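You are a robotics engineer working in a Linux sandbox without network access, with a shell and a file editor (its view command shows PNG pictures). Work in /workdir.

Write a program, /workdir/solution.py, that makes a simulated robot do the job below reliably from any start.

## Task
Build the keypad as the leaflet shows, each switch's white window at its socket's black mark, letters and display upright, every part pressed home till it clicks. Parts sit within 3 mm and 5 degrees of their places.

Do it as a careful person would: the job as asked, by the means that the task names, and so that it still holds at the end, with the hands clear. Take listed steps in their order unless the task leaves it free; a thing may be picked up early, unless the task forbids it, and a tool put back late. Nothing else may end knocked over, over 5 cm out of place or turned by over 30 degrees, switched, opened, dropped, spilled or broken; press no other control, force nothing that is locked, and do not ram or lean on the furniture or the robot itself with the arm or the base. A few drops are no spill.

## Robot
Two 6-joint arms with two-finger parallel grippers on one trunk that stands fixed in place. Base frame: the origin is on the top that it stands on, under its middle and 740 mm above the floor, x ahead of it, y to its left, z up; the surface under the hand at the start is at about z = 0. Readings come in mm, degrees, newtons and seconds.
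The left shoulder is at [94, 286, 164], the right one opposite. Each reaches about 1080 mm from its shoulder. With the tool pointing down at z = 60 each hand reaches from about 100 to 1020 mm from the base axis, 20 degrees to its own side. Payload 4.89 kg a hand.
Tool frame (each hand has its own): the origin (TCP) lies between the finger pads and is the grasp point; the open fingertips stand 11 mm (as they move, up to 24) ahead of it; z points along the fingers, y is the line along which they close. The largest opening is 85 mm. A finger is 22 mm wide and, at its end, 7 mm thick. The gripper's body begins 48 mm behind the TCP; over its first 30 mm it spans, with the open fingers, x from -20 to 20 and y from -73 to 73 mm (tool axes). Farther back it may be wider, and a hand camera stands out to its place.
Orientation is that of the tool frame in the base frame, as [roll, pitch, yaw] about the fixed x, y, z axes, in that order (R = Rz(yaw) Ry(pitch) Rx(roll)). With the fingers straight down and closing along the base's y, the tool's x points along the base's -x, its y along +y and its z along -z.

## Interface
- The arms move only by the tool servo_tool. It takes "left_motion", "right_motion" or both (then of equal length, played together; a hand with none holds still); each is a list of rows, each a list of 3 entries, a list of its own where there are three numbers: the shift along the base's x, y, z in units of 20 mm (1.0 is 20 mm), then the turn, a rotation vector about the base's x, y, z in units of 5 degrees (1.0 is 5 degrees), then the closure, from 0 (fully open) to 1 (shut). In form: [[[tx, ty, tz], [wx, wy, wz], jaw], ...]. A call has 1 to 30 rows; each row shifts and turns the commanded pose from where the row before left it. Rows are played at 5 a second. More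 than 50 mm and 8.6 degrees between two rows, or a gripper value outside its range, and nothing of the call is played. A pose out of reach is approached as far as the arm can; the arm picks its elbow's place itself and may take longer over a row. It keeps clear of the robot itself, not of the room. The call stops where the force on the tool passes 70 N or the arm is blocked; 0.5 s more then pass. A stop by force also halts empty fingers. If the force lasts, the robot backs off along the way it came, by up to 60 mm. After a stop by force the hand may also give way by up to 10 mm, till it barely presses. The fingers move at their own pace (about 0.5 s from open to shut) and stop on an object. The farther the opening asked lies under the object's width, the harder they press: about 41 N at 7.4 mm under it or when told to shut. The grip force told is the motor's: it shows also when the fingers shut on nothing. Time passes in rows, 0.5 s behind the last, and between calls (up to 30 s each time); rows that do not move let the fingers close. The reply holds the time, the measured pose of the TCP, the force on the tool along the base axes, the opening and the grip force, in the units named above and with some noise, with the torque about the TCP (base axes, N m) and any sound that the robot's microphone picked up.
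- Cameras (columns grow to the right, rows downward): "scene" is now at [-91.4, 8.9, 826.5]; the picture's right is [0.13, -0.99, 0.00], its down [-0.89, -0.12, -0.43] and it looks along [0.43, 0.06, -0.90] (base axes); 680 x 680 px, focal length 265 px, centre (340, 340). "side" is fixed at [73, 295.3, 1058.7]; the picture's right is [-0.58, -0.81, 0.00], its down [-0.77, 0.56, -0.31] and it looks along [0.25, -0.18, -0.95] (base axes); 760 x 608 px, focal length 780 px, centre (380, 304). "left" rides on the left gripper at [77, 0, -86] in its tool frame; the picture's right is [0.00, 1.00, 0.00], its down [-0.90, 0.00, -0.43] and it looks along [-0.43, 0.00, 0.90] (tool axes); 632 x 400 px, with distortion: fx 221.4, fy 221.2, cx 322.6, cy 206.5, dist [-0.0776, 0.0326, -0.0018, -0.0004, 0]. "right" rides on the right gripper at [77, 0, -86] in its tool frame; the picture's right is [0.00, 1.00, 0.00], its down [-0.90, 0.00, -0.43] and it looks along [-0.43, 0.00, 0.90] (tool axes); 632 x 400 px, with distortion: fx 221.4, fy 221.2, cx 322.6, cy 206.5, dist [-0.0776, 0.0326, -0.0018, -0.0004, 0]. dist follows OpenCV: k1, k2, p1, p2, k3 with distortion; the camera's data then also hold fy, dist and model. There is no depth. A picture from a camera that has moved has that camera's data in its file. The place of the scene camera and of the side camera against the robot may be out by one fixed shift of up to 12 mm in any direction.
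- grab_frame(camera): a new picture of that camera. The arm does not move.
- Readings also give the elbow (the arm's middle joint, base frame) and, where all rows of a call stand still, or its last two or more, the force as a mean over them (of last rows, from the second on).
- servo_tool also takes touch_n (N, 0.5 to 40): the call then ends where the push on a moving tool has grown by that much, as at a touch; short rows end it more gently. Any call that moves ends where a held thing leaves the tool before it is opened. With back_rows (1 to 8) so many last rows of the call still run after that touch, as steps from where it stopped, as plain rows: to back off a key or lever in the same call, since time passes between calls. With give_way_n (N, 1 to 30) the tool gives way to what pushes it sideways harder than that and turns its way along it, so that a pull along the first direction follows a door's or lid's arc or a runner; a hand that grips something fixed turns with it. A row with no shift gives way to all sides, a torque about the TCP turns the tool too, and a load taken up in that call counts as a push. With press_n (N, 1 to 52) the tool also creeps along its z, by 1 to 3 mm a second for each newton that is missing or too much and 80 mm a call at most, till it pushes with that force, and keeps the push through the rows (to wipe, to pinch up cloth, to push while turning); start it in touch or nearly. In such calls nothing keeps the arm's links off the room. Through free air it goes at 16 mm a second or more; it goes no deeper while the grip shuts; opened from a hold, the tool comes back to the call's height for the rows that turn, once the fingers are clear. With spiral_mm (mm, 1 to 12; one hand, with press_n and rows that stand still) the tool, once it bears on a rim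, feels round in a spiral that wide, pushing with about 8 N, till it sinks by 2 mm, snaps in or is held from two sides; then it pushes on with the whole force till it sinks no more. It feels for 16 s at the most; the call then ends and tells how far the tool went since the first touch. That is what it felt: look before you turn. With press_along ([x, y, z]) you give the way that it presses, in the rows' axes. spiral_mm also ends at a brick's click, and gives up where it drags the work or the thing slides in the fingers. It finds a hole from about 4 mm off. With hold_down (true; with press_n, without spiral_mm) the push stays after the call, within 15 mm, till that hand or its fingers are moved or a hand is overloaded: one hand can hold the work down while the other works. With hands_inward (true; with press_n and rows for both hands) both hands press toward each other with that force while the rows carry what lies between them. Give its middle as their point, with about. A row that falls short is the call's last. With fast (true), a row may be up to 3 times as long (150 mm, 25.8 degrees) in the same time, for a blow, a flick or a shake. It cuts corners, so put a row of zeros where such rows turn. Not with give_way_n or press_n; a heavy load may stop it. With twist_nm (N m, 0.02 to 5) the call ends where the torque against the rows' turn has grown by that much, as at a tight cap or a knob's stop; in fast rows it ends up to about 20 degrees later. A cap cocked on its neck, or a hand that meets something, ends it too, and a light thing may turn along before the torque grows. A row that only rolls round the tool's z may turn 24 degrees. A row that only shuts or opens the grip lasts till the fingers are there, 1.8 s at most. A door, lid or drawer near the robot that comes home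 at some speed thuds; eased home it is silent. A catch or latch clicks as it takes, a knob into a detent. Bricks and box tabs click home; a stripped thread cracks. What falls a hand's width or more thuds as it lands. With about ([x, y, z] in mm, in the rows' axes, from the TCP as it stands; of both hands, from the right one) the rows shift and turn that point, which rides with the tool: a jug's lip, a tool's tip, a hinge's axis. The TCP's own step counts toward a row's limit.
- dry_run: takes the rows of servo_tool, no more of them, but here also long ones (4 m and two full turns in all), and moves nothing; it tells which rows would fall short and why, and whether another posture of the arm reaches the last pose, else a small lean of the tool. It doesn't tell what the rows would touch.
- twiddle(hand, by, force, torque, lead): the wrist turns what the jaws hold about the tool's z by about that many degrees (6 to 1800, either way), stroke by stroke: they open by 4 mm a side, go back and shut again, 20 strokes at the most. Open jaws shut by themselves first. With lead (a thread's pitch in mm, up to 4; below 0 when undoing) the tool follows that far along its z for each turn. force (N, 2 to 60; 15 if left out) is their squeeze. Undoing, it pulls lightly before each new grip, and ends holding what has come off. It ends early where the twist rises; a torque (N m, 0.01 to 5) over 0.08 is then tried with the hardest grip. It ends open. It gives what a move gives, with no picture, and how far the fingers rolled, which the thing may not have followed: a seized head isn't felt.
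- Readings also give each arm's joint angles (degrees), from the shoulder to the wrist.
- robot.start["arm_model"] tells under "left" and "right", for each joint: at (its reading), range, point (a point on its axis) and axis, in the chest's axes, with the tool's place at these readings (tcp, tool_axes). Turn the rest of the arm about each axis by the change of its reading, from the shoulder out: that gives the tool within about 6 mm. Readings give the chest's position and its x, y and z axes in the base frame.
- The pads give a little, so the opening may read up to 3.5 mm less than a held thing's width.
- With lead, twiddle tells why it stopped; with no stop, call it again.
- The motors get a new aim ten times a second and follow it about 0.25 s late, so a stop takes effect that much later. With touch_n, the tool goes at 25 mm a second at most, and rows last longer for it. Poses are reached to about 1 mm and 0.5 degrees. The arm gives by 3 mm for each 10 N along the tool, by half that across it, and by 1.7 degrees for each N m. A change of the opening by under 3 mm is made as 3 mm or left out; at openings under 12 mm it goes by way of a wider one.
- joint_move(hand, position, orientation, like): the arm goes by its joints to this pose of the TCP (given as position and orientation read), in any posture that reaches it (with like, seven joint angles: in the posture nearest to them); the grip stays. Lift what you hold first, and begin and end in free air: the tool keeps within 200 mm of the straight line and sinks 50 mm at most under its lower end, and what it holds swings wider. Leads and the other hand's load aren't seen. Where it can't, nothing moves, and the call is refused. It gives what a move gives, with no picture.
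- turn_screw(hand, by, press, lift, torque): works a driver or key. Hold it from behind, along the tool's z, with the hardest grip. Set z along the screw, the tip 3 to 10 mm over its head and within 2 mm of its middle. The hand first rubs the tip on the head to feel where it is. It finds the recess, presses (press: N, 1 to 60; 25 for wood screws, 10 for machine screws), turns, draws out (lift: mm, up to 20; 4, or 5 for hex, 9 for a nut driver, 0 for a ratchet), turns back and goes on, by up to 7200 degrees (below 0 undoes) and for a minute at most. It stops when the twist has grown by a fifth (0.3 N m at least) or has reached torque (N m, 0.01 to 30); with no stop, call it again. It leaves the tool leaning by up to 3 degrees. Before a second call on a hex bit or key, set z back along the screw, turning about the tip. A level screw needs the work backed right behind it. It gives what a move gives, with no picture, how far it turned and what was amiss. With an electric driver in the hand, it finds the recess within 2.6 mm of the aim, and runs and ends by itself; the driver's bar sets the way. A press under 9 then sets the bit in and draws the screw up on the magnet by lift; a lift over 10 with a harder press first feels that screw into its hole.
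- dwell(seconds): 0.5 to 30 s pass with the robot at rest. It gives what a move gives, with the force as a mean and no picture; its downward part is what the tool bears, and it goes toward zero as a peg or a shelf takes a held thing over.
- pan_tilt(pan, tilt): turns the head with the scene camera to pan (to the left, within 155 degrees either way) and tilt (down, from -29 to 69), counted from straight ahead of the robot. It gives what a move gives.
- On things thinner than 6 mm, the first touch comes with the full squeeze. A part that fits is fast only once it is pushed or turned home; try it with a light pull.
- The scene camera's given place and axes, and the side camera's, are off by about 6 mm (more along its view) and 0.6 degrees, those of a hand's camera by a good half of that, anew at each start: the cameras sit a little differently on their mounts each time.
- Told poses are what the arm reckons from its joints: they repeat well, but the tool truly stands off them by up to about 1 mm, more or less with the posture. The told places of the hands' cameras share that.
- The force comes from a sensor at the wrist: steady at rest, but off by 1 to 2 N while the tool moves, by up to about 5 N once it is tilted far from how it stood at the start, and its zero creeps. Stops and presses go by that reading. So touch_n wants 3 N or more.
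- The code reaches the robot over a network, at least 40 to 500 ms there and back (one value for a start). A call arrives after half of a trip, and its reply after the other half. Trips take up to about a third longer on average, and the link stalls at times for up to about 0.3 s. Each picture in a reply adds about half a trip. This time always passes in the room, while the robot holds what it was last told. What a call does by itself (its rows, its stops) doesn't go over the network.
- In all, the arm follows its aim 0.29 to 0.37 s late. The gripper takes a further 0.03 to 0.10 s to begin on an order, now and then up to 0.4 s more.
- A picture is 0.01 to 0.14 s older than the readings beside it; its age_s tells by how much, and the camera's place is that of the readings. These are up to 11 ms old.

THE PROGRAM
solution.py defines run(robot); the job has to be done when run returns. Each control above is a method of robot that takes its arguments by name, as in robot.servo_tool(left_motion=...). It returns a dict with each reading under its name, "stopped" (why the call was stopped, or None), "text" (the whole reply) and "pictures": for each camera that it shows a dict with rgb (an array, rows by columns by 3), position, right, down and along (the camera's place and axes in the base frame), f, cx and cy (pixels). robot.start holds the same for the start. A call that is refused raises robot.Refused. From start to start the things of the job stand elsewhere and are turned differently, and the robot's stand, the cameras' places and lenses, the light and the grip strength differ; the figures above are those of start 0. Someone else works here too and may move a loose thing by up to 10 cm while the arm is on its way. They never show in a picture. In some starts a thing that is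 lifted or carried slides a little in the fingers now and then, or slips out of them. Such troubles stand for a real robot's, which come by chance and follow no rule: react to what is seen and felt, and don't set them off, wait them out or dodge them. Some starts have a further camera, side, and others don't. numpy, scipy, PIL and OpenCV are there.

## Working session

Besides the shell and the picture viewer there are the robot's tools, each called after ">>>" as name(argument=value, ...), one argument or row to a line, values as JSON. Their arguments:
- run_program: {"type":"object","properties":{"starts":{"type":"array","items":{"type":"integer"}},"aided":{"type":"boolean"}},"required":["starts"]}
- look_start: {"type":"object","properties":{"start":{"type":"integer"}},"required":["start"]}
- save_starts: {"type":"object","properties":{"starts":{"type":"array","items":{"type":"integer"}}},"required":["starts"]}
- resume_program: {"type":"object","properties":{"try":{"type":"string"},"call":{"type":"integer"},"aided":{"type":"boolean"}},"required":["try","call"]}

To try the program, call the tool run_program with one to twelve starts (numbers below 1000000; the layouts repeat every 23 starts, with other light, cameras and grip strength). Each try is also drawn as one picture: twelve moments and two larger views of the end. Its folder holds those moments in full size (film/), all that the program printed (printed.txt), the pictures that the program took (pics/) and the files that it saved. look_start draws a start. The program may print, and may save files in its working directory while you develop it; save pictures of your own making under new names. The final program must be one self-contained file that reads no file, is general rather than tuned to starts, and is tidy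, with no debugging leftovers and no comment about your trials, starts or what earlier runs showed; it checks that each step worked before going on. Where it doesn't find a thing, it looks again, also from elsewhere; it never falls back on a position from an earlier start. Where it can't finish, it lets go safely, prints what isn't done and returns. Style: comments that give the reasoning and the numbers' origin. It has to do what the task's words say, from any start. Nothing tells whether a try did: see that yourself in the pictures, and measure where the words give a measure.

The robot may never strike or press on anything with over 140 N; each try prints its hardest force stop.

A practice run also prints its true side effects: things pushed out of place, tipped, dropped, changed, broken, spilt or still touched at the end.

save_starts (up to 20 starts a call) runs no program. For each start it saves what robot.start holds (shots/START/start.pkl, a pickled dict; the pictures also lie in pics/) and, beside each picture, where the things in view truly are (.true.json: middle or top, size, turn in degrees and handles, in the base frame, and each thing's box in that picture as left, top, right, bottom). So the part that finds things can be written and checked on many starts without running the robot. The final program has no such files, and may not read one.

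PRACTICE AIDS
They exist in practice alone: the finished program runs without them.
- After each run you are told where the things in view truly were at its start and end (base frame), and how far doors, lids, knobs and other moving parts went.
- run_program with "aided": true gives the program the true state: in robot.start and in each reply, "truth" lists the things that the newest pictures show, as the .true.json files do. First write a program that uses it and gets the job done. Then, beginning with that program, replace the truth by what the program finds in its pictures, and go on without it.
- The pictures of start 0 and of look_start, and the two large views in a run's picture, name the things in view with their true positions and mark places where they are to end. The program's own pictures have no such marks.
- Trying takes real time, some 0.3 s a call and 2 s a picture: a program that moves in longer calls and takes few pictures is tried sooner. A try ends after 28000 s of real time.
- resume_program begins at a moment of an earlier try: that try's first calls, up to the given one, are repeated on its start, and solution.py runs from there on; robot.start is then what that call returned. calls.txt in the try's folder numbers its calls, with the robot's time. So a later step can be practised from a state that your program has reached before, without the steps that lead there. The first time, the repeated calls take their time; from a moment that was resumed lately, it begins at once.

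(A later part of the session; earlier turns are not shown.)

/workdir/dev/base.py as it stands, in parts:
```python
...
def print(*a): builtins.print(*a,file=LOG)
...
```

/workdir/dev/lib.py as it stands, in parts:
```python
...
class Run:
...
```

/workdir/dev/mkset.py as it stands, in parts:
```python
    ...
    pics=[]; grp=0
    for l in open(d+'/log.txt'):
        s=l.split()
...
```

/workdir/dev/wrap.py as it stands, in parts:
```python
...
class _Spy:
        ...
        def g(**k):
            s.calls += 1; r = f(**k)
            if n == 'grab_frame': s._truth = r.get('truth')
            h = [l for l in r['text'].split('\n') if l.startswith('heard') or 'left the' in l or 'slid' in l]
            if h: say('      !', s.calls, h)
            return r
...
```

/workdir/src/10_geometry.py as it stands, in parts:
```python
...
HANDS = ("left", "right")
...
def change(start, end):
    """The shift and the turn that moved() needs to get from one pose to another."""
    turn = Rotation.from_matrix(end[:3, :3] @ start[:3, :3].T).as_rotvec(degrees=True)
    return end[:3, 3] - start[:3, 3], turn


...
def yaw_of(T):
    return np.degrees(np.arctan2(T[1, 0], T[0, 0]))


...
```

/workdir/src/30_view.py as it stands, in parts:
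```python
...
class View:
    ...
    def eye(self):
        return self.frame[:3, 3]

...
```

```bash
cd /workdir/dev; cat > x.py <<'E'
from lib import *
for nm in ('020_start83','019_start49'):
    r=Run(nm); h='right'; kinds={}; prev=None
    for l in open(r.dir+'/log.txt'):
        s=l.split()
        if s and s[0]=='pic': i=int(s[1]); kinds[i]=prev
        if s: prev=s[0]
    M=[(i,inv(d['tool'])@d['told'],d['tool']) for i,d in enumerate(r.d['views']) if d['hand']==h]
    for i,m,t in M[28:52]: print(i,str(kinds[i]).ljust(8),m[:3,3]-[77,0,-86],change(M[0][1],m)[1],'base',t[:3,:3]@(m[:3,3]-[77,0,-86]),round(yaw_of(t)),t[:3,3].round())
    print()
E
python x.py
```

```text
113 grasp    [-0.42  0.32  0.16] [ 0.02 -0.07 -0.  ] base [ 0.22  0.49 -0.16] -151 [ 450. -306.   68.]
114 width    [-0.05  0.72  0.14] [ 0.   -0.11 -0.04] base [-0.29  0.66 -0.14] -152 [ 450. -306.   27.]
115 hold     [-0.36  0.51  0.36] [-0.02 -0.11 -0.03] base [ 0.09  0.62 -0.36] -152 [ 449. -306.   67.]
116 hold     [-0.32  0.1   0.37] [ 0.01 -0.1  -0.  ] base [ 0.31  0.12 -0.36] -177 [392. 127.  96.]
117 RESULT   [-0.33  0.27  0.3 ] [-0.08 -0.05  0.02] base [ 0.32  0.29 -0.3 ] -177 [391. 126.  96.]
132 ==       [-0.54 -0.23  0.4 ] [-0.08 -0.13  0.05] base [-0.37  0.61 -0.08] -40 [ 100. -113.   65.]
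133 pic      [-0.01  0.28 -0.12] [-0.08 -0.09 -0.01] base [-0.05  0.28  0.11] -180 [ 169. -140.   64.]
134 grasp    [-0.77  0.17  0.1 ] [-0.01 -0.06 -0.02] base [ 0.23  0.75 -0.1 ] -120 [ 126. -139.   68.]
135 width    [-0.14  0.27  0.1 ] [-0.02 -0.07 -0.04] base [-0.17  0.25 -0.1 ] -120 [ 126. -139.   27.]
136 hold     [-0.53  0.24  0.1 ] [-0.02 -0.07 -0.02] base [ 0.05  0.58 -0.1 ] -119 [ 126. -140.   67.]
137 hold     [-0.29 -0.09  0.3 ] [-0.04 -0.11 -0.01] base [ 0.29 -0.07 -0.3 ] -177 [307. 123.  95.]
138 RESULT   [-0.32  0.51  0.3 ] [-0.05 -0.12 -0.02] base [ 0.29  0.53 -0.3 ] -177 [307. 122.  95.]
139 ==       [0.31 0.28 0.38] [ 0.03 -0.11 -0.02] base [ 0.12  0.26 -0.49] 140 [264. -96.  64.]
140 pic      [ 0.23 -0.4   0.08] [-0.07 -0.11 -0.02] base [-0.27  0.34 -0.19] 60 [ 212. -103.   64.]
141 grasp    [-0.21  0.09  0.33] [-0.01 -0.08 -0.  ] base [ 0.12  0.19 -0.33] -143 [229. -72.  67.]
142 width    [-0.13  0.43  0.4 ] [-0.03 -0.13 -0.04] base [-0.15  0.42 -0.4 ] -143 [230. -73.  28.]
143 hold     [-0.24  0.24  0.4 ] [-0.04 -0.11 -0.04] base [ 0.05  0.34 -0.4 ] -143 [229. -73.  67.]
144 hold     [-0.39  0.04  0.33] [-0.   -0.1   0.02] base [ 0.39  0.07 -0.33] -177 [287. 122.  97.]
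145 RESULT   [-0.11 -0.08  0.2 ] [-0.06 -0.03 -0.04] base [ 0.11 -0.08 -0.2 ] -177 [287. 122.  96.]
146 ==       [0.21 0.12 0.08] [ 0.01 -0.06  0.02] base [ 0.09  0.16 -0.18] 100 [ 323. -267.   64.]
147 pic      [-0.51  0.22  0.29] [-0.05 -0.09  0.03] base [-0.11  0.62  0.01] -100 [ 323. -189.   64.]
148 grasp    [-0.17  0.42  0.6 ] [-0.04 -0.1  -0.04] base [-0.19  0.41 -0.6 ] -133 [ 320. -227.   67.]
149 width    [-0.32  0.17  0.7 ] [-0.02 -0.14 -0.04] base [ 0.1   0.35 -0.7 ] -133 [ 318. -227.   27.]
150 hold     [-0.53  0.34  0.47] [ 0.01 -0.08 -0.04] base [ 0.11  0.62 -0.47] -133 [ 318. -228.   68.]

95 pic      [0.03 0.6  0.51] [ 0.12 -0.16 -0.01] base [-0.42 -0.48 -0.47] -20 [ 316. -246.   64.]
96 grasp    [ 0.25 -0.25  0.69] [ 0.05 -0.12 -0.03] base [-0.14 -0.32 -0.7 ] -158 [ 353. -256.   69.]
97 width    [ 0.44 -0.36  0.36] [ 0.01 -0.1  -0.03] base [-0.27 -0.5  -0.37] -158 [ 354. -257.   30.]
98 hold     [ 0.23 -0.46  0.37] [ 0.03 -0.03 -0.02] base [-0.05 -0.51 -0.37] -158 [ 353. -256.   69.]
99 hold     [-0.29 -0.53  0.43] [ 0.03 -0.02  0.  ] base [ 0.28 -0.53 -0.43] 179 [211. -21.  92.]
100 RESULT   [ 0.05 -0.58  0.67] [ 0.05  0.01 -0.03] base [-0.06 -0.58 -0.67] 179 [212. -21.  92.]
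101 ==       [-0.03 -0.17  0.32] [ 0.13 -0.03 -0.09] base [ 0.03 -0.25 -0.26] 140 [ 417. -167.   63.]
102 pic      [-0.31  0.2   0.72] [ 0.18 -0.04 -0.03] base [-0.14 -0.64 -0.47] 60 [ 365. -172.   64.]
103 grasp    [-0.63 -0.53  0.46] [ 0.06 -0.08 -0.01] base [-0.76 -0.31 -0.46] 62 [ 384. -141.   67.]
104 width    [-0.89 -0.26  0.6 ] [ 0.08 -0.06  0.02] base [-0.66 -0.66 -0.6 ] 62 [ 385. -141.   27.]
105 hold     [-0.6   0.29  0.67] [ 0.14 -0.1  -0.04] base [-0.03 -0.66 -0.67] 62 [ 385. -140.   68.]
106 hold     [-0.26  0.73  0.4 ] [ 0.06 -0.06  0.03] base [-0.28 -0.72 -0.4 ] -1 [291.  20.  98.]
107 RESULT   [-0.46  0.48  0.56] [ 0.05 -0.14 -0.02] base [-0.47 -0.47 -0.56] -2 [291.  20.  96.]
108 ==       [-0.02  0.58  0.79] [ 0.13 -0.11 -0.01] base [-0.59 -0.41 -0.68] -20 [ 248. -275.   64.]
109 pic      [0.51 0.17 0.38] [ 0.11 -0.06 -0.06] base [-0.13 -0.28 -0.59] -80 [ 279. -252.   64.]
110 grasp    [-0.36  0.49  0.53] [ 0.1  -0.11 -0.02] base [-0.58 -0.2  -0.53] -35 [ 286. -291.   68.]
111 width    [-0.09  0.41  0.37] [ 0.1  -0.12 -0.02] base [-0.32 -0.28 -0.37] -36 [ 286. -290.   28.]
112 hold     [-0.05  0.65  0.7 ] [ 0.06 -0.16 -0.04] base [-0.42 -0.5  -0.7 ] -36 [ 286. -291.   67.]
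113 hold     [-0.13 -0.24  0.53] [ 0.11 -0.1  -0.03] base [ 0.12 -0.25 -0.53] 178 [273.  21.  98.]
114 RESULT   [ 0.15 -0.45  0.43] [ 0.04 -0.03  0.01] base [-0.16 -0.44 -0.43] 179 [272.  20.  96.]
115 ==       [-0.26 -0.38  0.48] [ 0.1  -0.04 -0.05] base [-0.56 -0.22 -0.29] 60 [ 232. -424.   64.]
116 pic      [0.16 0.66 0.71] [ 0.12 -0.14 -0.05] base [-0.43 -0.55 -0.69] -20 [ 215. -375.   64.]
117 grasp    [-0.38  0.41  0.63] [ 0.15 -0.15 -0.06] base [-0.63 -0.21 -0.52] -20 [ 250. -393.   68.]
118 width    [-0.24  0.49  0.11] [ 0.08 -0.07 -0.06] base [-0.4  -0.39 -0.05] -18 [ 250. -393.   27.]
```

```bash
cd /workdir/dev; cat > x.py <<'E'
from lib import *
A=[];Y=[];runs=[g.split('/')[-1] for g in sorted(glob.glob('../runs/019*')+glob.glob('../runs/020*'))]; k=0; Rs=[]
for nm in runs:
    r=Run(nm)
    for h in HANDS:
        for d in r.d['views']:
            if d['hand']==h:
                a=np.zeros((3,3+6*len(runs))); a[:,:3]=d['tool'][:3,:3]; a[:,3+3*k:6+3*k]=np.eye(3); A.append(a); Y.append(d['told'][:3,3]-d['tool'][:3,3])
                Rs.append(Rotation.from_matrix(d['tool'][:3,:3].T@d['told'][:3,:3]))
        k+=1
A=np.vstack(A);Y=np.concatenate(Y); x=np.linalg.lstsq(A,Y,rcond=None)[0]; print(x[:3]); print(x[3:].reshape(-1,6)); print((A@x-Y).reshape(-1,3).std(0))
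M=Rotation.concatenate(Rs).mean().as_matrix(); print(M, np.degrees(np.arctan2(-M[0,2],M[2,2])))
E
python x.py
```

```text
[ 76.75  -0.   -86.08]
[[-0.17  0.06  0.01 -0.28 -0.09 -0.34]
 [-0.22 -0.06  0.09 -0.27 -0.44 -0.6 ]
 [-0.07  0.15  0.07 -0.27  0.1  -0.41]
 [ 0.07  0.14  0.07 -0.06  0.31 -0.31]
 [-0.12  0.17  0.03 -0.58  0.68 -3.94]
 [ 0.11  0.15 -0.31 -0.07  0.42 -0.51]
 [-0.11  0.25  0.05 -0.43  0.2  -0.61]
 [-0.15 -0.17  0.09 -0.02 -0.51 -0.88]
 [ 0.17 -0.1   0.07  0.43  0.1  -0.48]
 [-0.2   0.06  0.11 -0.34 -0.2  -0.43]
 [ 0.11  0.14  0.09 -0.06  0.32 -0.36]]
[0.25 0.21 0.19]
[[ 0.   -0.9  -0.43]
 [ 1.    0.    0.  ]
 [-0.   -0.43  0.9 ]] 25.481587757895806
```

```bash
cd /workdir; ls -la src dev; wc -l src/*.py; cat dev/build.sh
```

```text
dev:
total 208
drwxr-xr-x 2 agent agent 4096 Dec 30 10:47 .
drwxr-xr-x 9 agent agent 4096 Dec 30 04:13 ..
-rw-r--r-- 1 agent agent 2138 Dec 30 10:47 b1.py
-rw-r--r-- 1 agent agent 4053 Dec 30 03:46 base.py
-rw-r--r-- 1 agent agent  411 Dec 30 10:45 bench.py
-rwxr-xr-x 1 agent agent  170 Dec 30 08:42 build.sh
-rw-r--r-- 1 agent agent 1163 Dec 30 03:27 cam.py
-rw-r--r-- 1 agent agent  549 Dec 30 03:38 case0.py
-rw-r--r-- 1 agent agent 2940 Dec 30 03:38 case1.py
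-rw-r--r-- 1 agent agent 2729 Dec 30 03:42 case1L.py
-rw-r--r-- 1 agent agent 1886 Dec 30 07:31 col0.py
-rw-r--r-- 1 agent agent  916 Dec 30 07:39 col1.py
-rw-r--r-- 1 agent agent 1601 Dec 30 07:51 colr.py
-rw-r--r-- 1 agent agent  859 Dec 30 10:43 crops.py
-rw-r--r-- 1 agent agent  823 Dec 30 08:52 dbg.py
-rw-r--r-- 1 agent agent 1186 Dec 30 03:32 e1.py
-rw-r--r-- 1 agent agent 2736 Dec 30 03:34 e2.py
-rw-r--r-- 1 agent agent 2191 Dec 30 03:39 e3.py
-rw-r--r-- 1 agent agent 1182 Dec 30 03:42 e4.py
-rw-r--r-- 1 agent agent 2832 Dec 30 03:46 e5.py
-rw-r--r-- 1 agent agent 2219 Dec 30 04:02 e6.py
-rw-r--r-- 1 agent agent 2818 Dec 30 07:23 e7.py
-rw-r--r-- 1 agent agent 1163 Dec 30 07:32 e8.py
-rw-r--r-- 1 agent agent  821 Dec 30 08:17 fail0.py
-rw-r--r-- 1 agent agent 1711 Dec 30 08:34 fit0.py
-rw-r--r-- 1 agent agent  639 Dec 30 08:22 hue0.py
-rw-r--r-- 1 agent agent  353 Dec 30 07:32 j.py
-rw-r--r-- 1 agent agent 1711 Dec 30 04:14 kin.py
-rw-r--r-- 1 agent agent 1565 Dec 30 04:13 kin0.py
-rw-r--r-- 1 agent agent 1689 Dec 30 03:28 leaf.py
-rw-r--r-- 1 agent agent 1006 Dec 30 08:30 leaf1.py
-rw-r--r-- 1 agent agent  653 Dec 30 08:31 leaf2.py
-rw-r--r-- 1 agent agent  789 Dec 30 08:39 let0.py
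-rw-r--r-- 1 agent agent 1544 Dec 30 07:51 lib.py
-rw-r--r-- 1 agent agent 2651 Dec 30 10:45 mkset.py
-rw-r--r-- 1 agent agent 1314 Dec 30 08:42 plan0.py
-rw-r--r-- 1 agent agent  836 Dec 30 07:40 reach0.py
-rw-r--r-- 1 agent agent  744 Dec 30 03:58 sheet.py
-rw-r--r-- 1 agent agent  760 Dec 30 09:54 slid.py
-rw-r--r-- 1 agent agent 1810 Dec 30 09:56 sumlog.py
-rw-r--r-- 1 agent agent 1166 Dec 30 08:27 surv0.py
-rw-r--r-- 1 agent agent 3170 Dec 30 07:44 t1.py
-rw-r--r-- 1 agent agent  794 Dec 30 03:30 top.py
-rw-r--r-- 1 agent agent 1119 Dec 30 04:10 truth.py
-rw-r--r-- 1 agent agent 1036 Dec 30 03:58 w2.py
-rw-r--r-- 1 agent agent  945 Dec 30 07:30 w3.py
-rw-r--r-- 1 agent agent 1725 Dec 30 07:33 w4.py
-rw-r--r-- 1 agent agent 1769 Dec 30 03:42 wire.py
-rw-r--r-- 1 agent agent 1848 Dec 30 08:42 wrap.py
-rw-r--r-- 1 agent agent  745 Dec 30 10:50 x.py

src:
total 120
drwxr-xr-x 2 agent agent  4096 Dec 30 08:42 .
drwxr-xr-x 9 agent agent  4096 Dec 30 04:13 ..
-rw-r--r-- 1 agent agent   258 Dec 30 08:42 05_dev.py
-rw-r--r-- 1 agent agent  3814 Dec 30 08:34 10_geometry.py
-rw-r--r-- 1 agent agent  7925 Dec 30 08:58 20_arm.py
-rw-r--r-- 1 agent agent  6359 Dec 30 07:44 30_view.py
-rw-r--r-- 1 agent agent  7305 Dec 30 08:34 40_bench.py
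-rw-r--r-- 1 agent agent 12251 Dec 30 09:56 50_hands.py
-rw-r--r-- 1 agent agent  7780 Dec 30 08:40 60_parts.py
-rw-r--r-- 1 agent agent 16643 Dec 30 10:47 65_find.py
-rw-r--r-- 1 agent agent 13376 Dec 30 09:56 70_scout.py
-rw-r--r-- 1 agent agent  8025 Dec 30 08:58 80_grasp.py
-rw-r--r-- 1 agent agent 15380 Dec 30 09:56 90_job.py
    4 src/05_dev.py
  113 src/10_geometry.py
  136 src/20_arm.py
  123 src/30_view.py
  133 src/40_bench.py
  229 src/50_hands.py
  128 src/60_parts.py
  286 src/65_find.py
  258 src/70_scout.py
  133 src/80_grasp.py
  307 src/90_job.py
 1850 total
#!/bin/bash
cd /workdir; cat src/*.py dev/wrap.py > solution.py; python -m pyflakes solution.py 2>/dev/null; python -c "import ast;ast.parse(open('solution.py').read())"
```

```bash
cd /workdir; cat src/05_dev.py src/10_geometry.py src/20_arm.py src/30_view.py
```

```text
import time as _time, pickle as _pickle  # dev
_LOG = open("log.txt", "w", buffering=1) if __name__ != "S" else None  # dev
def say(*a): print(*[round(float(x), 2) if isinstance(x, (float, np.floating)) else x for x in a], file=_LOG)  # dev
_DBG = []  # dev
import itertools
from collections import Counter, namedtuple

import cv2
import numpy as np
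from numpy.linalg import inv, norm
from scipy.ndimage import gaussian_filter1d, map_coordinates
from scipy.optimize import least_squares
from scipy.spatial.transform import Rotation

HANDS = ("left", "right")
OTHER = {"left": "right", "right": "left"}
UP = np.array([0.0, 0.0, 1.0])


class Setback(Exception):
    """A step did not work and may be tried again; the text says what was found."""


class DeadEnd(Exception):
    """The job cannot go on."""


# ---------------------------------------------------------------------- geometry
# Lengths are in mm, angles in degrees, and poses are 4 x 4 matrices.

def pose(at=(0, 0, 0), turn=(0, 0, 0)):
    """The pose at a point, turned by a rotation vector."""
    T = np.eye(4)
    T[:3, :3] = cv2.Rodrigues(np.radians(np.array(turn, float)))[0]
    T[:3, 3] = at
    return T


def level(x, y, z, yaw):
    return pose((x, y, z), (0, 0, yaw))


def apply(T, points):
    return np.asarray(points, float) @ T[:3, :3].T + T[:3, 3]


def moved(T, shift=(0, 0, 0), turn=(0, 0, 0)):
    """T shifted along, and turned in place about, the base's axes."""
    out = pose(turn=turn) @ T
    out[:3, 3] = T[:3, 3] + shift
    return out


def change(start, end):
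    """The shift and the turn that moved() needs to get from one pose to another."""
    turn = Rotation.from_matrix(end[:3, :3] @ start[:3, :3].T).as_rotvec(degrees=True)
    return end[:3, 3] - start[:3, 3], turn


def line(start, end, stride, twist):
    """Evenly spaced poses after start, up to end, at most stride mm and twist degrees apart."""
    shift, turn = change(start, end)
    count = int(max(norm(shift) / stride, norm(turn) / twist)) + 1
    return [moved(start, shift * k / count, turn * k / count) for k in range(1, count + 1)]


def yaw_of(T):
    return np.degrees(np.arctan2(T[1, 0], T[0, 0]))


def tilt_of(T):
    return np.degrees(np.arccos(np.clip(T[2, 2], -1, 1)))


def wrapped(angle):
    return (angle + 180) % 360 - 180


class Box:
    """A box grown by a radius, which also serves as a rod or a ball.

    The arm is to stay gap away from it.
    """

    def __init__(self, frame, half, radius=0.0, gap=3.0):
        self.frame, self.half = frame, np.array(half, float)
        self.radius, self.gap = radius, gap

    @classmethod
    def rod(cls, start, end, radius, gap=3.0):
        along = np.subtract(end, start)
        axis = np.cross(UP, along)
        angle = np.degrees(np.arctan2(norm(axis), along[2]))
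        frame = pose(np.add(start, end) / 2, axis / (norm(axis) + 1e-9) * angle)
        return cls(frame, (0, 0, norm(along) / 2), radius, gap)

    def local(self, points):
        return (points - self.frame[:3, 3]) @ self.frame[:3, :3]

    def distance(self, points):
        """From its surface to each point; negative inside."""
        beyond = np.abs(self.local(points)) - self.half
        return norm(np.maximum(beyond, 0), axis=-1) + np.minimum(beyond.max(-1), 0) - self.radius

    def hides(self, eye, points):
        """Whether it lies between the eye and each point."""
        start = self.local(eye)
        way = self.local(points) - start + 1e-9
        reach = self.half + self.radius
        low, high = (-reach - start) / way, (reach - start) / way
        enter, leave = np.minimum(low, high).max(-1), np.maximum(low, high).min(-1)
        crossed = (enter < leave) & (leave > 0) & (enter < 1)
        if self.radius and crossed.any():      # its corners are round: try along the crossing
            steps = np.linspace(np.maximum(enter[crossed], 0), np.minimum(leave[crossed], 1), 9)
            passed = eye + steps[..., None] * (points[crossed] - eye)
            crossed[crossed] = self.distance(passed).min(0) < 0
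        return crossed


# ------------------------------------------------------------------------ an arm
# Sizes and joint ranges are the right arm's in robot.start["arm_model"]; the left one is its
# mirror image. A posture is six numbers: the base joint's angle, the wrist's distance ahead of
# the base axis, the TCP's height, the wrist's pitch and the last two joint angles. A straight
# line between two postures swings round the base at an even height and never winds a joint up.

MIRROR = {"right": np.array([1.0, 1, 1]), "left": np.array([1.0, -1, 1])}
SHOULDER = np.array([60.0, -420, 164])
UPPER_ARM, FOREARM, WRIST_ASIDE, WRIST_AHEAD, WRIST_TO_TCP = 425.0, 392.0, 134.0, 100.0, 242.0
JOINT_LOW = np.array([-170, -95, 2, -66, -170, -175]) + 2
JOINT_HIGH = np.array([170, 112, 164, 273, 170, 175]) - 2
POSTURE_MM = np.array([8, 1, 1, 4, 4, 2])      # rough travel of the hand for a unit of each number

WIDEST = 85.0
FINGER_HALF = 11.0                              # half a finger's width
FINGERS_DOWN = pose(turn=(0, 180, 0))
LENS = np.array([77.0, 0, -86])                 # the hand camera, in the tool frame


def fingertip(opening):
    """How far the tips stand ahead of the TCP, as felt on the bench at several openings."""
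    return np.interp(opening, [0, 16, 30, 45, 60, 85], [23.9, 24.3, 23.6, 21.8, 18.9, 10.9])


def posture_of(hand, tool):
    """The posture that puts the TCP at a pose. Skeleton tells whether the arm can take it."""
    m = MIRROR[hand]
    x_axis, z_axis = tool[:3, 0] * m, tool[:3, 2] * m
    wrist = tool[:3, 3] * m - WRIST_TO_TCP * z_axis - SHOULDER
    ahead = np.sqrt(max(wrist[0] ** 2 + wrist[1] ** 2 - WRIST_ASIDE ** 2, 0))
    swing = np.arctan2(wrist[1], wrist[0]) - np.arctan2(WRIST_ASIDE, ahead)
    out = np.array([np.cos(swing), np.sin(swing), 0])
    pitch = np.arctan2(-z_axis @ out, -z_axis[2])
    link = np.cos(pitch) * out - np.sin(pitch) * UP
    bend = np.arccos(np.clip(z_axis @ np.cross(UP, out), -1, 1))
    roll = np.arctan2(-x_axis @ np.cross(z_axis, link), -x_axis @ link)
    return np.array([wrapped(np.degrees(swing)), ahead, tool[2, 3], *np.degrees([pitch, bend, roll])])


class Skeleton:
    """Where an arm's links are in each of a list of postures."""

    def __init__(self, hand, postures):
        postures = np.atleast_2d(postures)
        swing, _, _, pitch, bend, roll = np.radians(postures).T[..., None]
        out = np.cos(swing) * [1, 0, 0] + np.sin(swing) * [0, 1, 0]
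        aside = np.cross(UP, out)
        link = np.cos(pitch) * out - np.sin(pitch) * UP
        z_axis = np.cross(aside, link) * np.sin(bend) + aside * np.cos(bend)
        x_axis = -link * np.cos(roll) - np.cross(z_axis, link) * np.sin(roll)
        rise = postures[:, 2:3] - WRIST_TO_TCP * z_axis[:, 2:] - SHOULDER[2]
        wrist = SHOULDER + postures[:, 1:2] * out + WRIST_ASIDE * aside + rise * UP
        span_out = postures[:, 1:2] - WRIST_AHEAD * np.cos(pitch)
        span_up = rise + WRIST_AHEAD * np.sin(pitch)
        elbow_cos = (span_out ** 2 + span_up ** 2 - UPPER_ARM ** 2 - FOREARM ** 2) / (2 * UPPER_ARM * FOREARM)
        fold = np.arccos(np.clip(elbow_cos, -1, 1))
        lean = np.arctan2(span_out, span_up) - np.arctan2(FOREARM * np.sin(fold), UPPER_ARM + FOREARM * elbow_cos)
        joints = np.degrees(np.hstack([swing, lean, fold, lean + fold - pitch, bend, roll]))
        # An arm that is almost straight, or a wrist near its singular line, moves badly.
        self.possible = (np.all((joints > JOINT_LOW) & (joints < JOINT_HIGH), axis=1) & (joints[:, 2] > 14)
                         & (np.abs(joints[:, 4] - 90) < 65) & (postures[:, 1] > 40))

        m = MIRROR[hand]
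        self.tools = np.tile(np.eye(4), (len(postures), 1, 1))
        self.tools[:, :3] = np.stack([x_axis * m, np.cross(z_axis * m, x_axis * m), z_axis * m,
                                      (wrist + WRIST_TO_TCP * z_axis) * m], axis=-1)
        # Links as rods (start, end, radius), with radii measured in pictures of the arm.
        shoulder = SHOULDER + 0 * out
        elbow = shoulder + UPPER_ARM * (np.sin(lean) * out + np.cos(lean) * UP)
        knee = wrist - WRIST_AHEAD * link
        forearm_end = knee - 127 * aside
        self.trunk, self.outer = ([(a * m, b * m, r) for a, b, r in rods] for rods in (
            [(shoulder - 164 * UP, shoulder - 134 * UP, 72), (shoulder - 134 * UP, shoulder + 15 * UP, 62),
             (shoulder, shoulder + 155 * aside, 62), (shoulder + 138 * aside, elbow + 138 * aside, 58)],
            [(elbow + 138 * aside, elbow, 62), (elbow, forearm_end, 48), (forearm_end, knee + 20 * aside, 42),
             (knee - 20 * link, wrist, 42)]))

    def in_base(self, points):
        """Points of the tool frame, for every posture."""
        return np.einsum("nij,kj->nki", self.tools[:, :3, :3], points) + self.tools[:, None, :3, 3]


def hand_rods(opening):
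    """The gripper as rods in the tool frame, as the other hand's camera shows it."""
    tip, half = fingertip(opening), opening / 2
    rods = [((0, 0, -125), (0, 0, -280), 42), ((0, -12, -75), (0, 12, -75), 28),        # body, palm
            ((82, 0, -100), (40, 0, -118), 18), ((-47, 0, -92), (-47, 0, -108), 18)]    # camera, plug
    for side in (-1, 1):
        knuckle, joint = (0, side * (43 + opening / 7), -74), (0, side * (half + 16), tip - 52)
        rods += [(joint, knuckle, 20), ((-7, side * (half + 6), tip - 22), (7, side * (half + 6), tip - 22), 7)]
        rods += [((x, side * (half + 3.5), tip - 3), (x, side * (half + 3.5), tip - 36), 3.6) for x in (-8, 0, 8)]
    return [(np.array(a, float), np.array(b, float), r) for a, b, r in rods]


def balls_along(start, end, radius):
    """Centres of balls that fill a rod, or the same rod in several postures."""
    count = int(np.max(norm(end - start, axis=-1)) / max(0.9 * radius, 8)) + 2
    return np.linspace(start, end, count, axis=-2)


def arm_boxes(hand, posture, opening, gap=45.0):
    """An arm at rest, as an obstacle. The robot itself keeps some 35 mm between its arms."""
    bones = Skeleton(hand, posture)
    links = [Box.rod(a[0], b[0], r, gap) for a, b, r in bones.trunk + bones.outer]
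    return links + [Box.rod(*apply(bones.tools[0], [a, b]), r, gap) for a, b, r in hand_rods(opening)]


# The head's mast: foot, bracket and the leaning pole, as the hand cameras show them.
MAST = [Box(pose((0, 0, 20)), (0, 0, 20), 49, gap=14), Box(pose((-24, 0, 96)), (96, 25, 9), gap=10),
        Box.rod((-8, 0, 105), (-160, 0, 770), 22, gap=25)]
SELF_GAP = 23.0          # what dry_run wants between a hand and its own base, shoulder or upper arm


def clearance(hand, postures, opening, boxes, floor, load=None):
    """For each posture, how much room the arm has beyond what it must keep; negative if too little.

    The hand is to stay over the height floor. load is a held thing's middle (tool frame) and radius.
    """
    bones = Skeleton(hand, postures)
    rods = hand_rods(opening) + ([(load[0], load[0], load[1])] if load else [])
    groups = [(bones.in_base(balls_along(a, b, r)), r) for a, b, r in rods]
    groups += [(balls_along(a, b, r), r) for a, b, r in bones.outer[::-1]]
    centres = np.concatenate([g for g, _ in groups], axis=1)
    radii = np.concatenate([np.full(g.shape[1], r) for g, r in groups])
    room = (centres[..., 2] - radii).min(1) - floor
    for box in boxes:
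        room = np.minimum(room, (box.distance(centres) - radii).min(1) - box.gap)
    free = sum(g.shape[1] for g, _ in groups[:len(rods) + 1])     # the hand and the wrist's last link
    for start, end, radius in bones.trunk:
        along, offsets = (end - start)[:, None], centres[:, :free] - start[:, None]
        share = np.clip((offsets * along).sum(-1) / (along ** 2).sum(-1), 0, 1)
        apart = norm(offsets - share[..., None] * along, axis=-1) - radii[:free] - radius
        room = np.minimum(room, apart.min(1) - SELF_GAP)
    return np.where(bones.possible, room, -1000.0)


# ---------------------------------------------------------------------- pictures

class View:
    """A picture, its camera's pose, and the parts of the robot that were in the way."""

    def __init__(self, picture, mount=np.eye(4), blockers=(), hand=None, tool=None):
        self.rgb = np.ascontiguousarray(np.asarray(picture["rgb"])[..., :3], np.uint8)
        axes = np.array([picture["right"], picture["down"], picture["along"]], float).T
        self.told = pose(picture["position"], Rotation.from_matrix(axes).as_rotvec(degrees=True))
        self.frame = self.told @ mount
        self.focal = np.array([picture["f"], picture.get("fy", picture["f"])], float)
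        self.centre = np.array([picture["cx"], picture["cy"]], float)
        self.bending = np.array(picture.get("dist", [0] * 5), float)
        self.blockers, self.hand, self.tool = list(blockers), hand, tool

    @property
    def eye(self):
        return self.frame[:3, 3]

    def pale(self):
        """Green and blue together: white things stand out from wood in these."""
        return self.rgb[..., 1:].mean(2, dtype=np.float32)

    def project(self, points, frame=None):
        frame = self.frame if frame is None else frame
        seen = (points - frame[:3, 3]) @ frame[:3, :3]
        depth = np.maximum(seen[..., 2], 1e-3)
        x, y = np.clip(seen[..., 0] / depth, -5, 5), np.clip(seen[..., 1] / depth, -5, 5)
        k1, k2, p1, p2, k3 = self.bending
        r2 = x * x + y * y
        grown = 1 + r2 * (k1 + r2 * (k2 + r2 * k3))
        return self.centre + self.focal * np.stack([x * grown + 2 * p1 * x * y + p2 * (r2 + 2 * x * x),
                                                    y * grown + 2 * p2 * x * y + p1 * (r2 + 2 * y * y)], -1)

    def rays(self, pixels):
        straight = cv2.undistortPointsIter(
            ((np.reshape(pixels, (-1, 1, 2)) - self.centre) / self.focal), np.eye(3), self.bending,
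            None, None, (cv2.TERM_CRITERIA_COUNT, 20, 0)).reshape(-1, 2)
        rays = np.c_[straight, np.ones(len(straight))] @ self.frame[:3, :3].T
        return rays / norm(rays, axis=1, keepdims=True)

    def on_plane(self, pixels, z):
        """Where the pixels' rays come down to a height; far away if they never do."""
        rays = self.rays(pixels)
        return self.eye + rays * ((z - self.eye[2]) / np.minimum(rays[:, 2:], -1e-3))

    def sees(self, points, boxes=(), border=4):
        points = np.atleast_2d(points)
        pixels = self.project(points)
        seen = np.all((pixels > border) & (pixels < np.array(self.rgb.shape[1::-1]) - 1 - border), -1)
        for box in [*self.blockers, *boxes]:
            seen[seen] = ~box.hides(self.eye, points[seen])
        return seen

    def sample(self, image, points):
        """The image's values at a grid of points in space."""
        return cv2.remap(image, self.project(points).astype(np.float32), None, cv2.INTER_LINEAR)


def grid(xs, ys, z):
    return np.stack([*np.meshgrid(xs, ys), np.full((len(ys), len(xs)), float(z))], -1)


def rectangle_edges(middle, half, spacing, bright_inside):
    """Spots on a level rectangle's sides, each with a step along the side and one to its brighter face."""
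    edges = []
    for axis, side in itertools.product((0, 1), (-1, 1)):
        out, along = side * np.eye(3)[axis], np.eye(3)[1 - axis]
        count = max(1, int(2 * half[1 - axis] / spacing))
        for share in (np.arange(count) + 1) / (count + 1) * 2 - 1:
            spot = np.array(middle) + out * half[axis] + along * share * half[1 - axis]
            edges.append([spot, spot + 0.1 * along, spot + (-0.1 if bright_inside else 0.1) * out])
    return np.array(edges)


def find_edges(view, edges, reach, boxes):
    """For edges expected in a picture: which were found, at what pixels, and the way across them."""
    spot, along, bright = np.moveaxis(view.project(edges), 1, 0)
    across = (along - spot)[:, ::-1] * [-1, 1]
    across *= (np.sign(((bright - spot) * across).sum(1)) / (norm(across, axis=1) + 1e-9))[:, None]
    offsets = np.arange(-reach, reach + 0.01, 0.25)
    lines = spot[:, None] + offsets[:, None] * across[:, None]
    levels = map_coordinates(view.pale(), [lines[..., 1], lines[..., 0]], order=3, mode="nearest")
    slopes = 4 * gaussian_filter1d(levels, 2, axis=1, order=1)
    peak, rows = slopes[:, 1:-1].argmax(1) + 1, np.arange(len(edges))
    before, top, after = (slopes[rows, peak + k] for k in (-1, 0, 1))
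    offset = offsets[peak] + 0.125 * (before - after) / np.minimum(before - 2 * top + after, -1e-6)
    expected = view.sees(edges[:, 0], boxes)
    found = expected & (top > 0.08 * levels.max(1) + 2) & (np.abs(offset) < reach - 0.3)
    return expected, found, spot + offset[:, None] * across, across


def fit_edges(views, edges, guess, reaches, slack, boxes=(), remount=False):
    """The level pose that lays a thing's edges on those in the pictures, and the share that agree.

    slack is how far x, y, z and yaw may be from the guess. With remount, the error of the camera's
    mount is found too, and each picture may be off by the arm's own error of about 0.4 mm.
    """
    slack = np.r_[slack, [3, 3, 3, 0.5, 0.5, 0.5] + [0.4] * 3 * len(views) if remount else []]

    def unpack(x):
        mount = pose(x[4:7], x[7:10]) if remount else None
        frames = [moved(view.told @ mount, x[10 + 3 * k:13 + 3 * k]) if remount else view.frame
                  for k, view in enumerate(views)]
        return moved(guess, x[:3], (0, 0, x[3])), mount, frames

    def misses(x):
        thing, _, frames = unpack(x)
        spots = apply(thing, edges[:, 0])
        return np.concatenate([((view.project(spots[found], frame) - pixels[found]) * across[found]).sum(1)
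                               for view, frame, (_, found, pixels, across) in zip(views, frames, marks)])

    x, thing, mount = np.zeros(len(slack)), guess, None
    for reach in reaches:
        marks = [find_edges(view, apply(thing, edges), reach, boxes) for view in views]
        x = least_squares(lambda x: np.r_[misses(x), 0.3 * x / slack], x, loss="soft_l1", f_scale=0.3).x
        thing, mount, frames = unpack(x)
        for view, frame in zip(views, frames):
            view.frame = frame
    expected = sum(mark[0].sum() for mark in marks)
    return thing, (np.abs(misses(x)) < reaches[-1] / 2).sum() / max(expected, 30), mount
```

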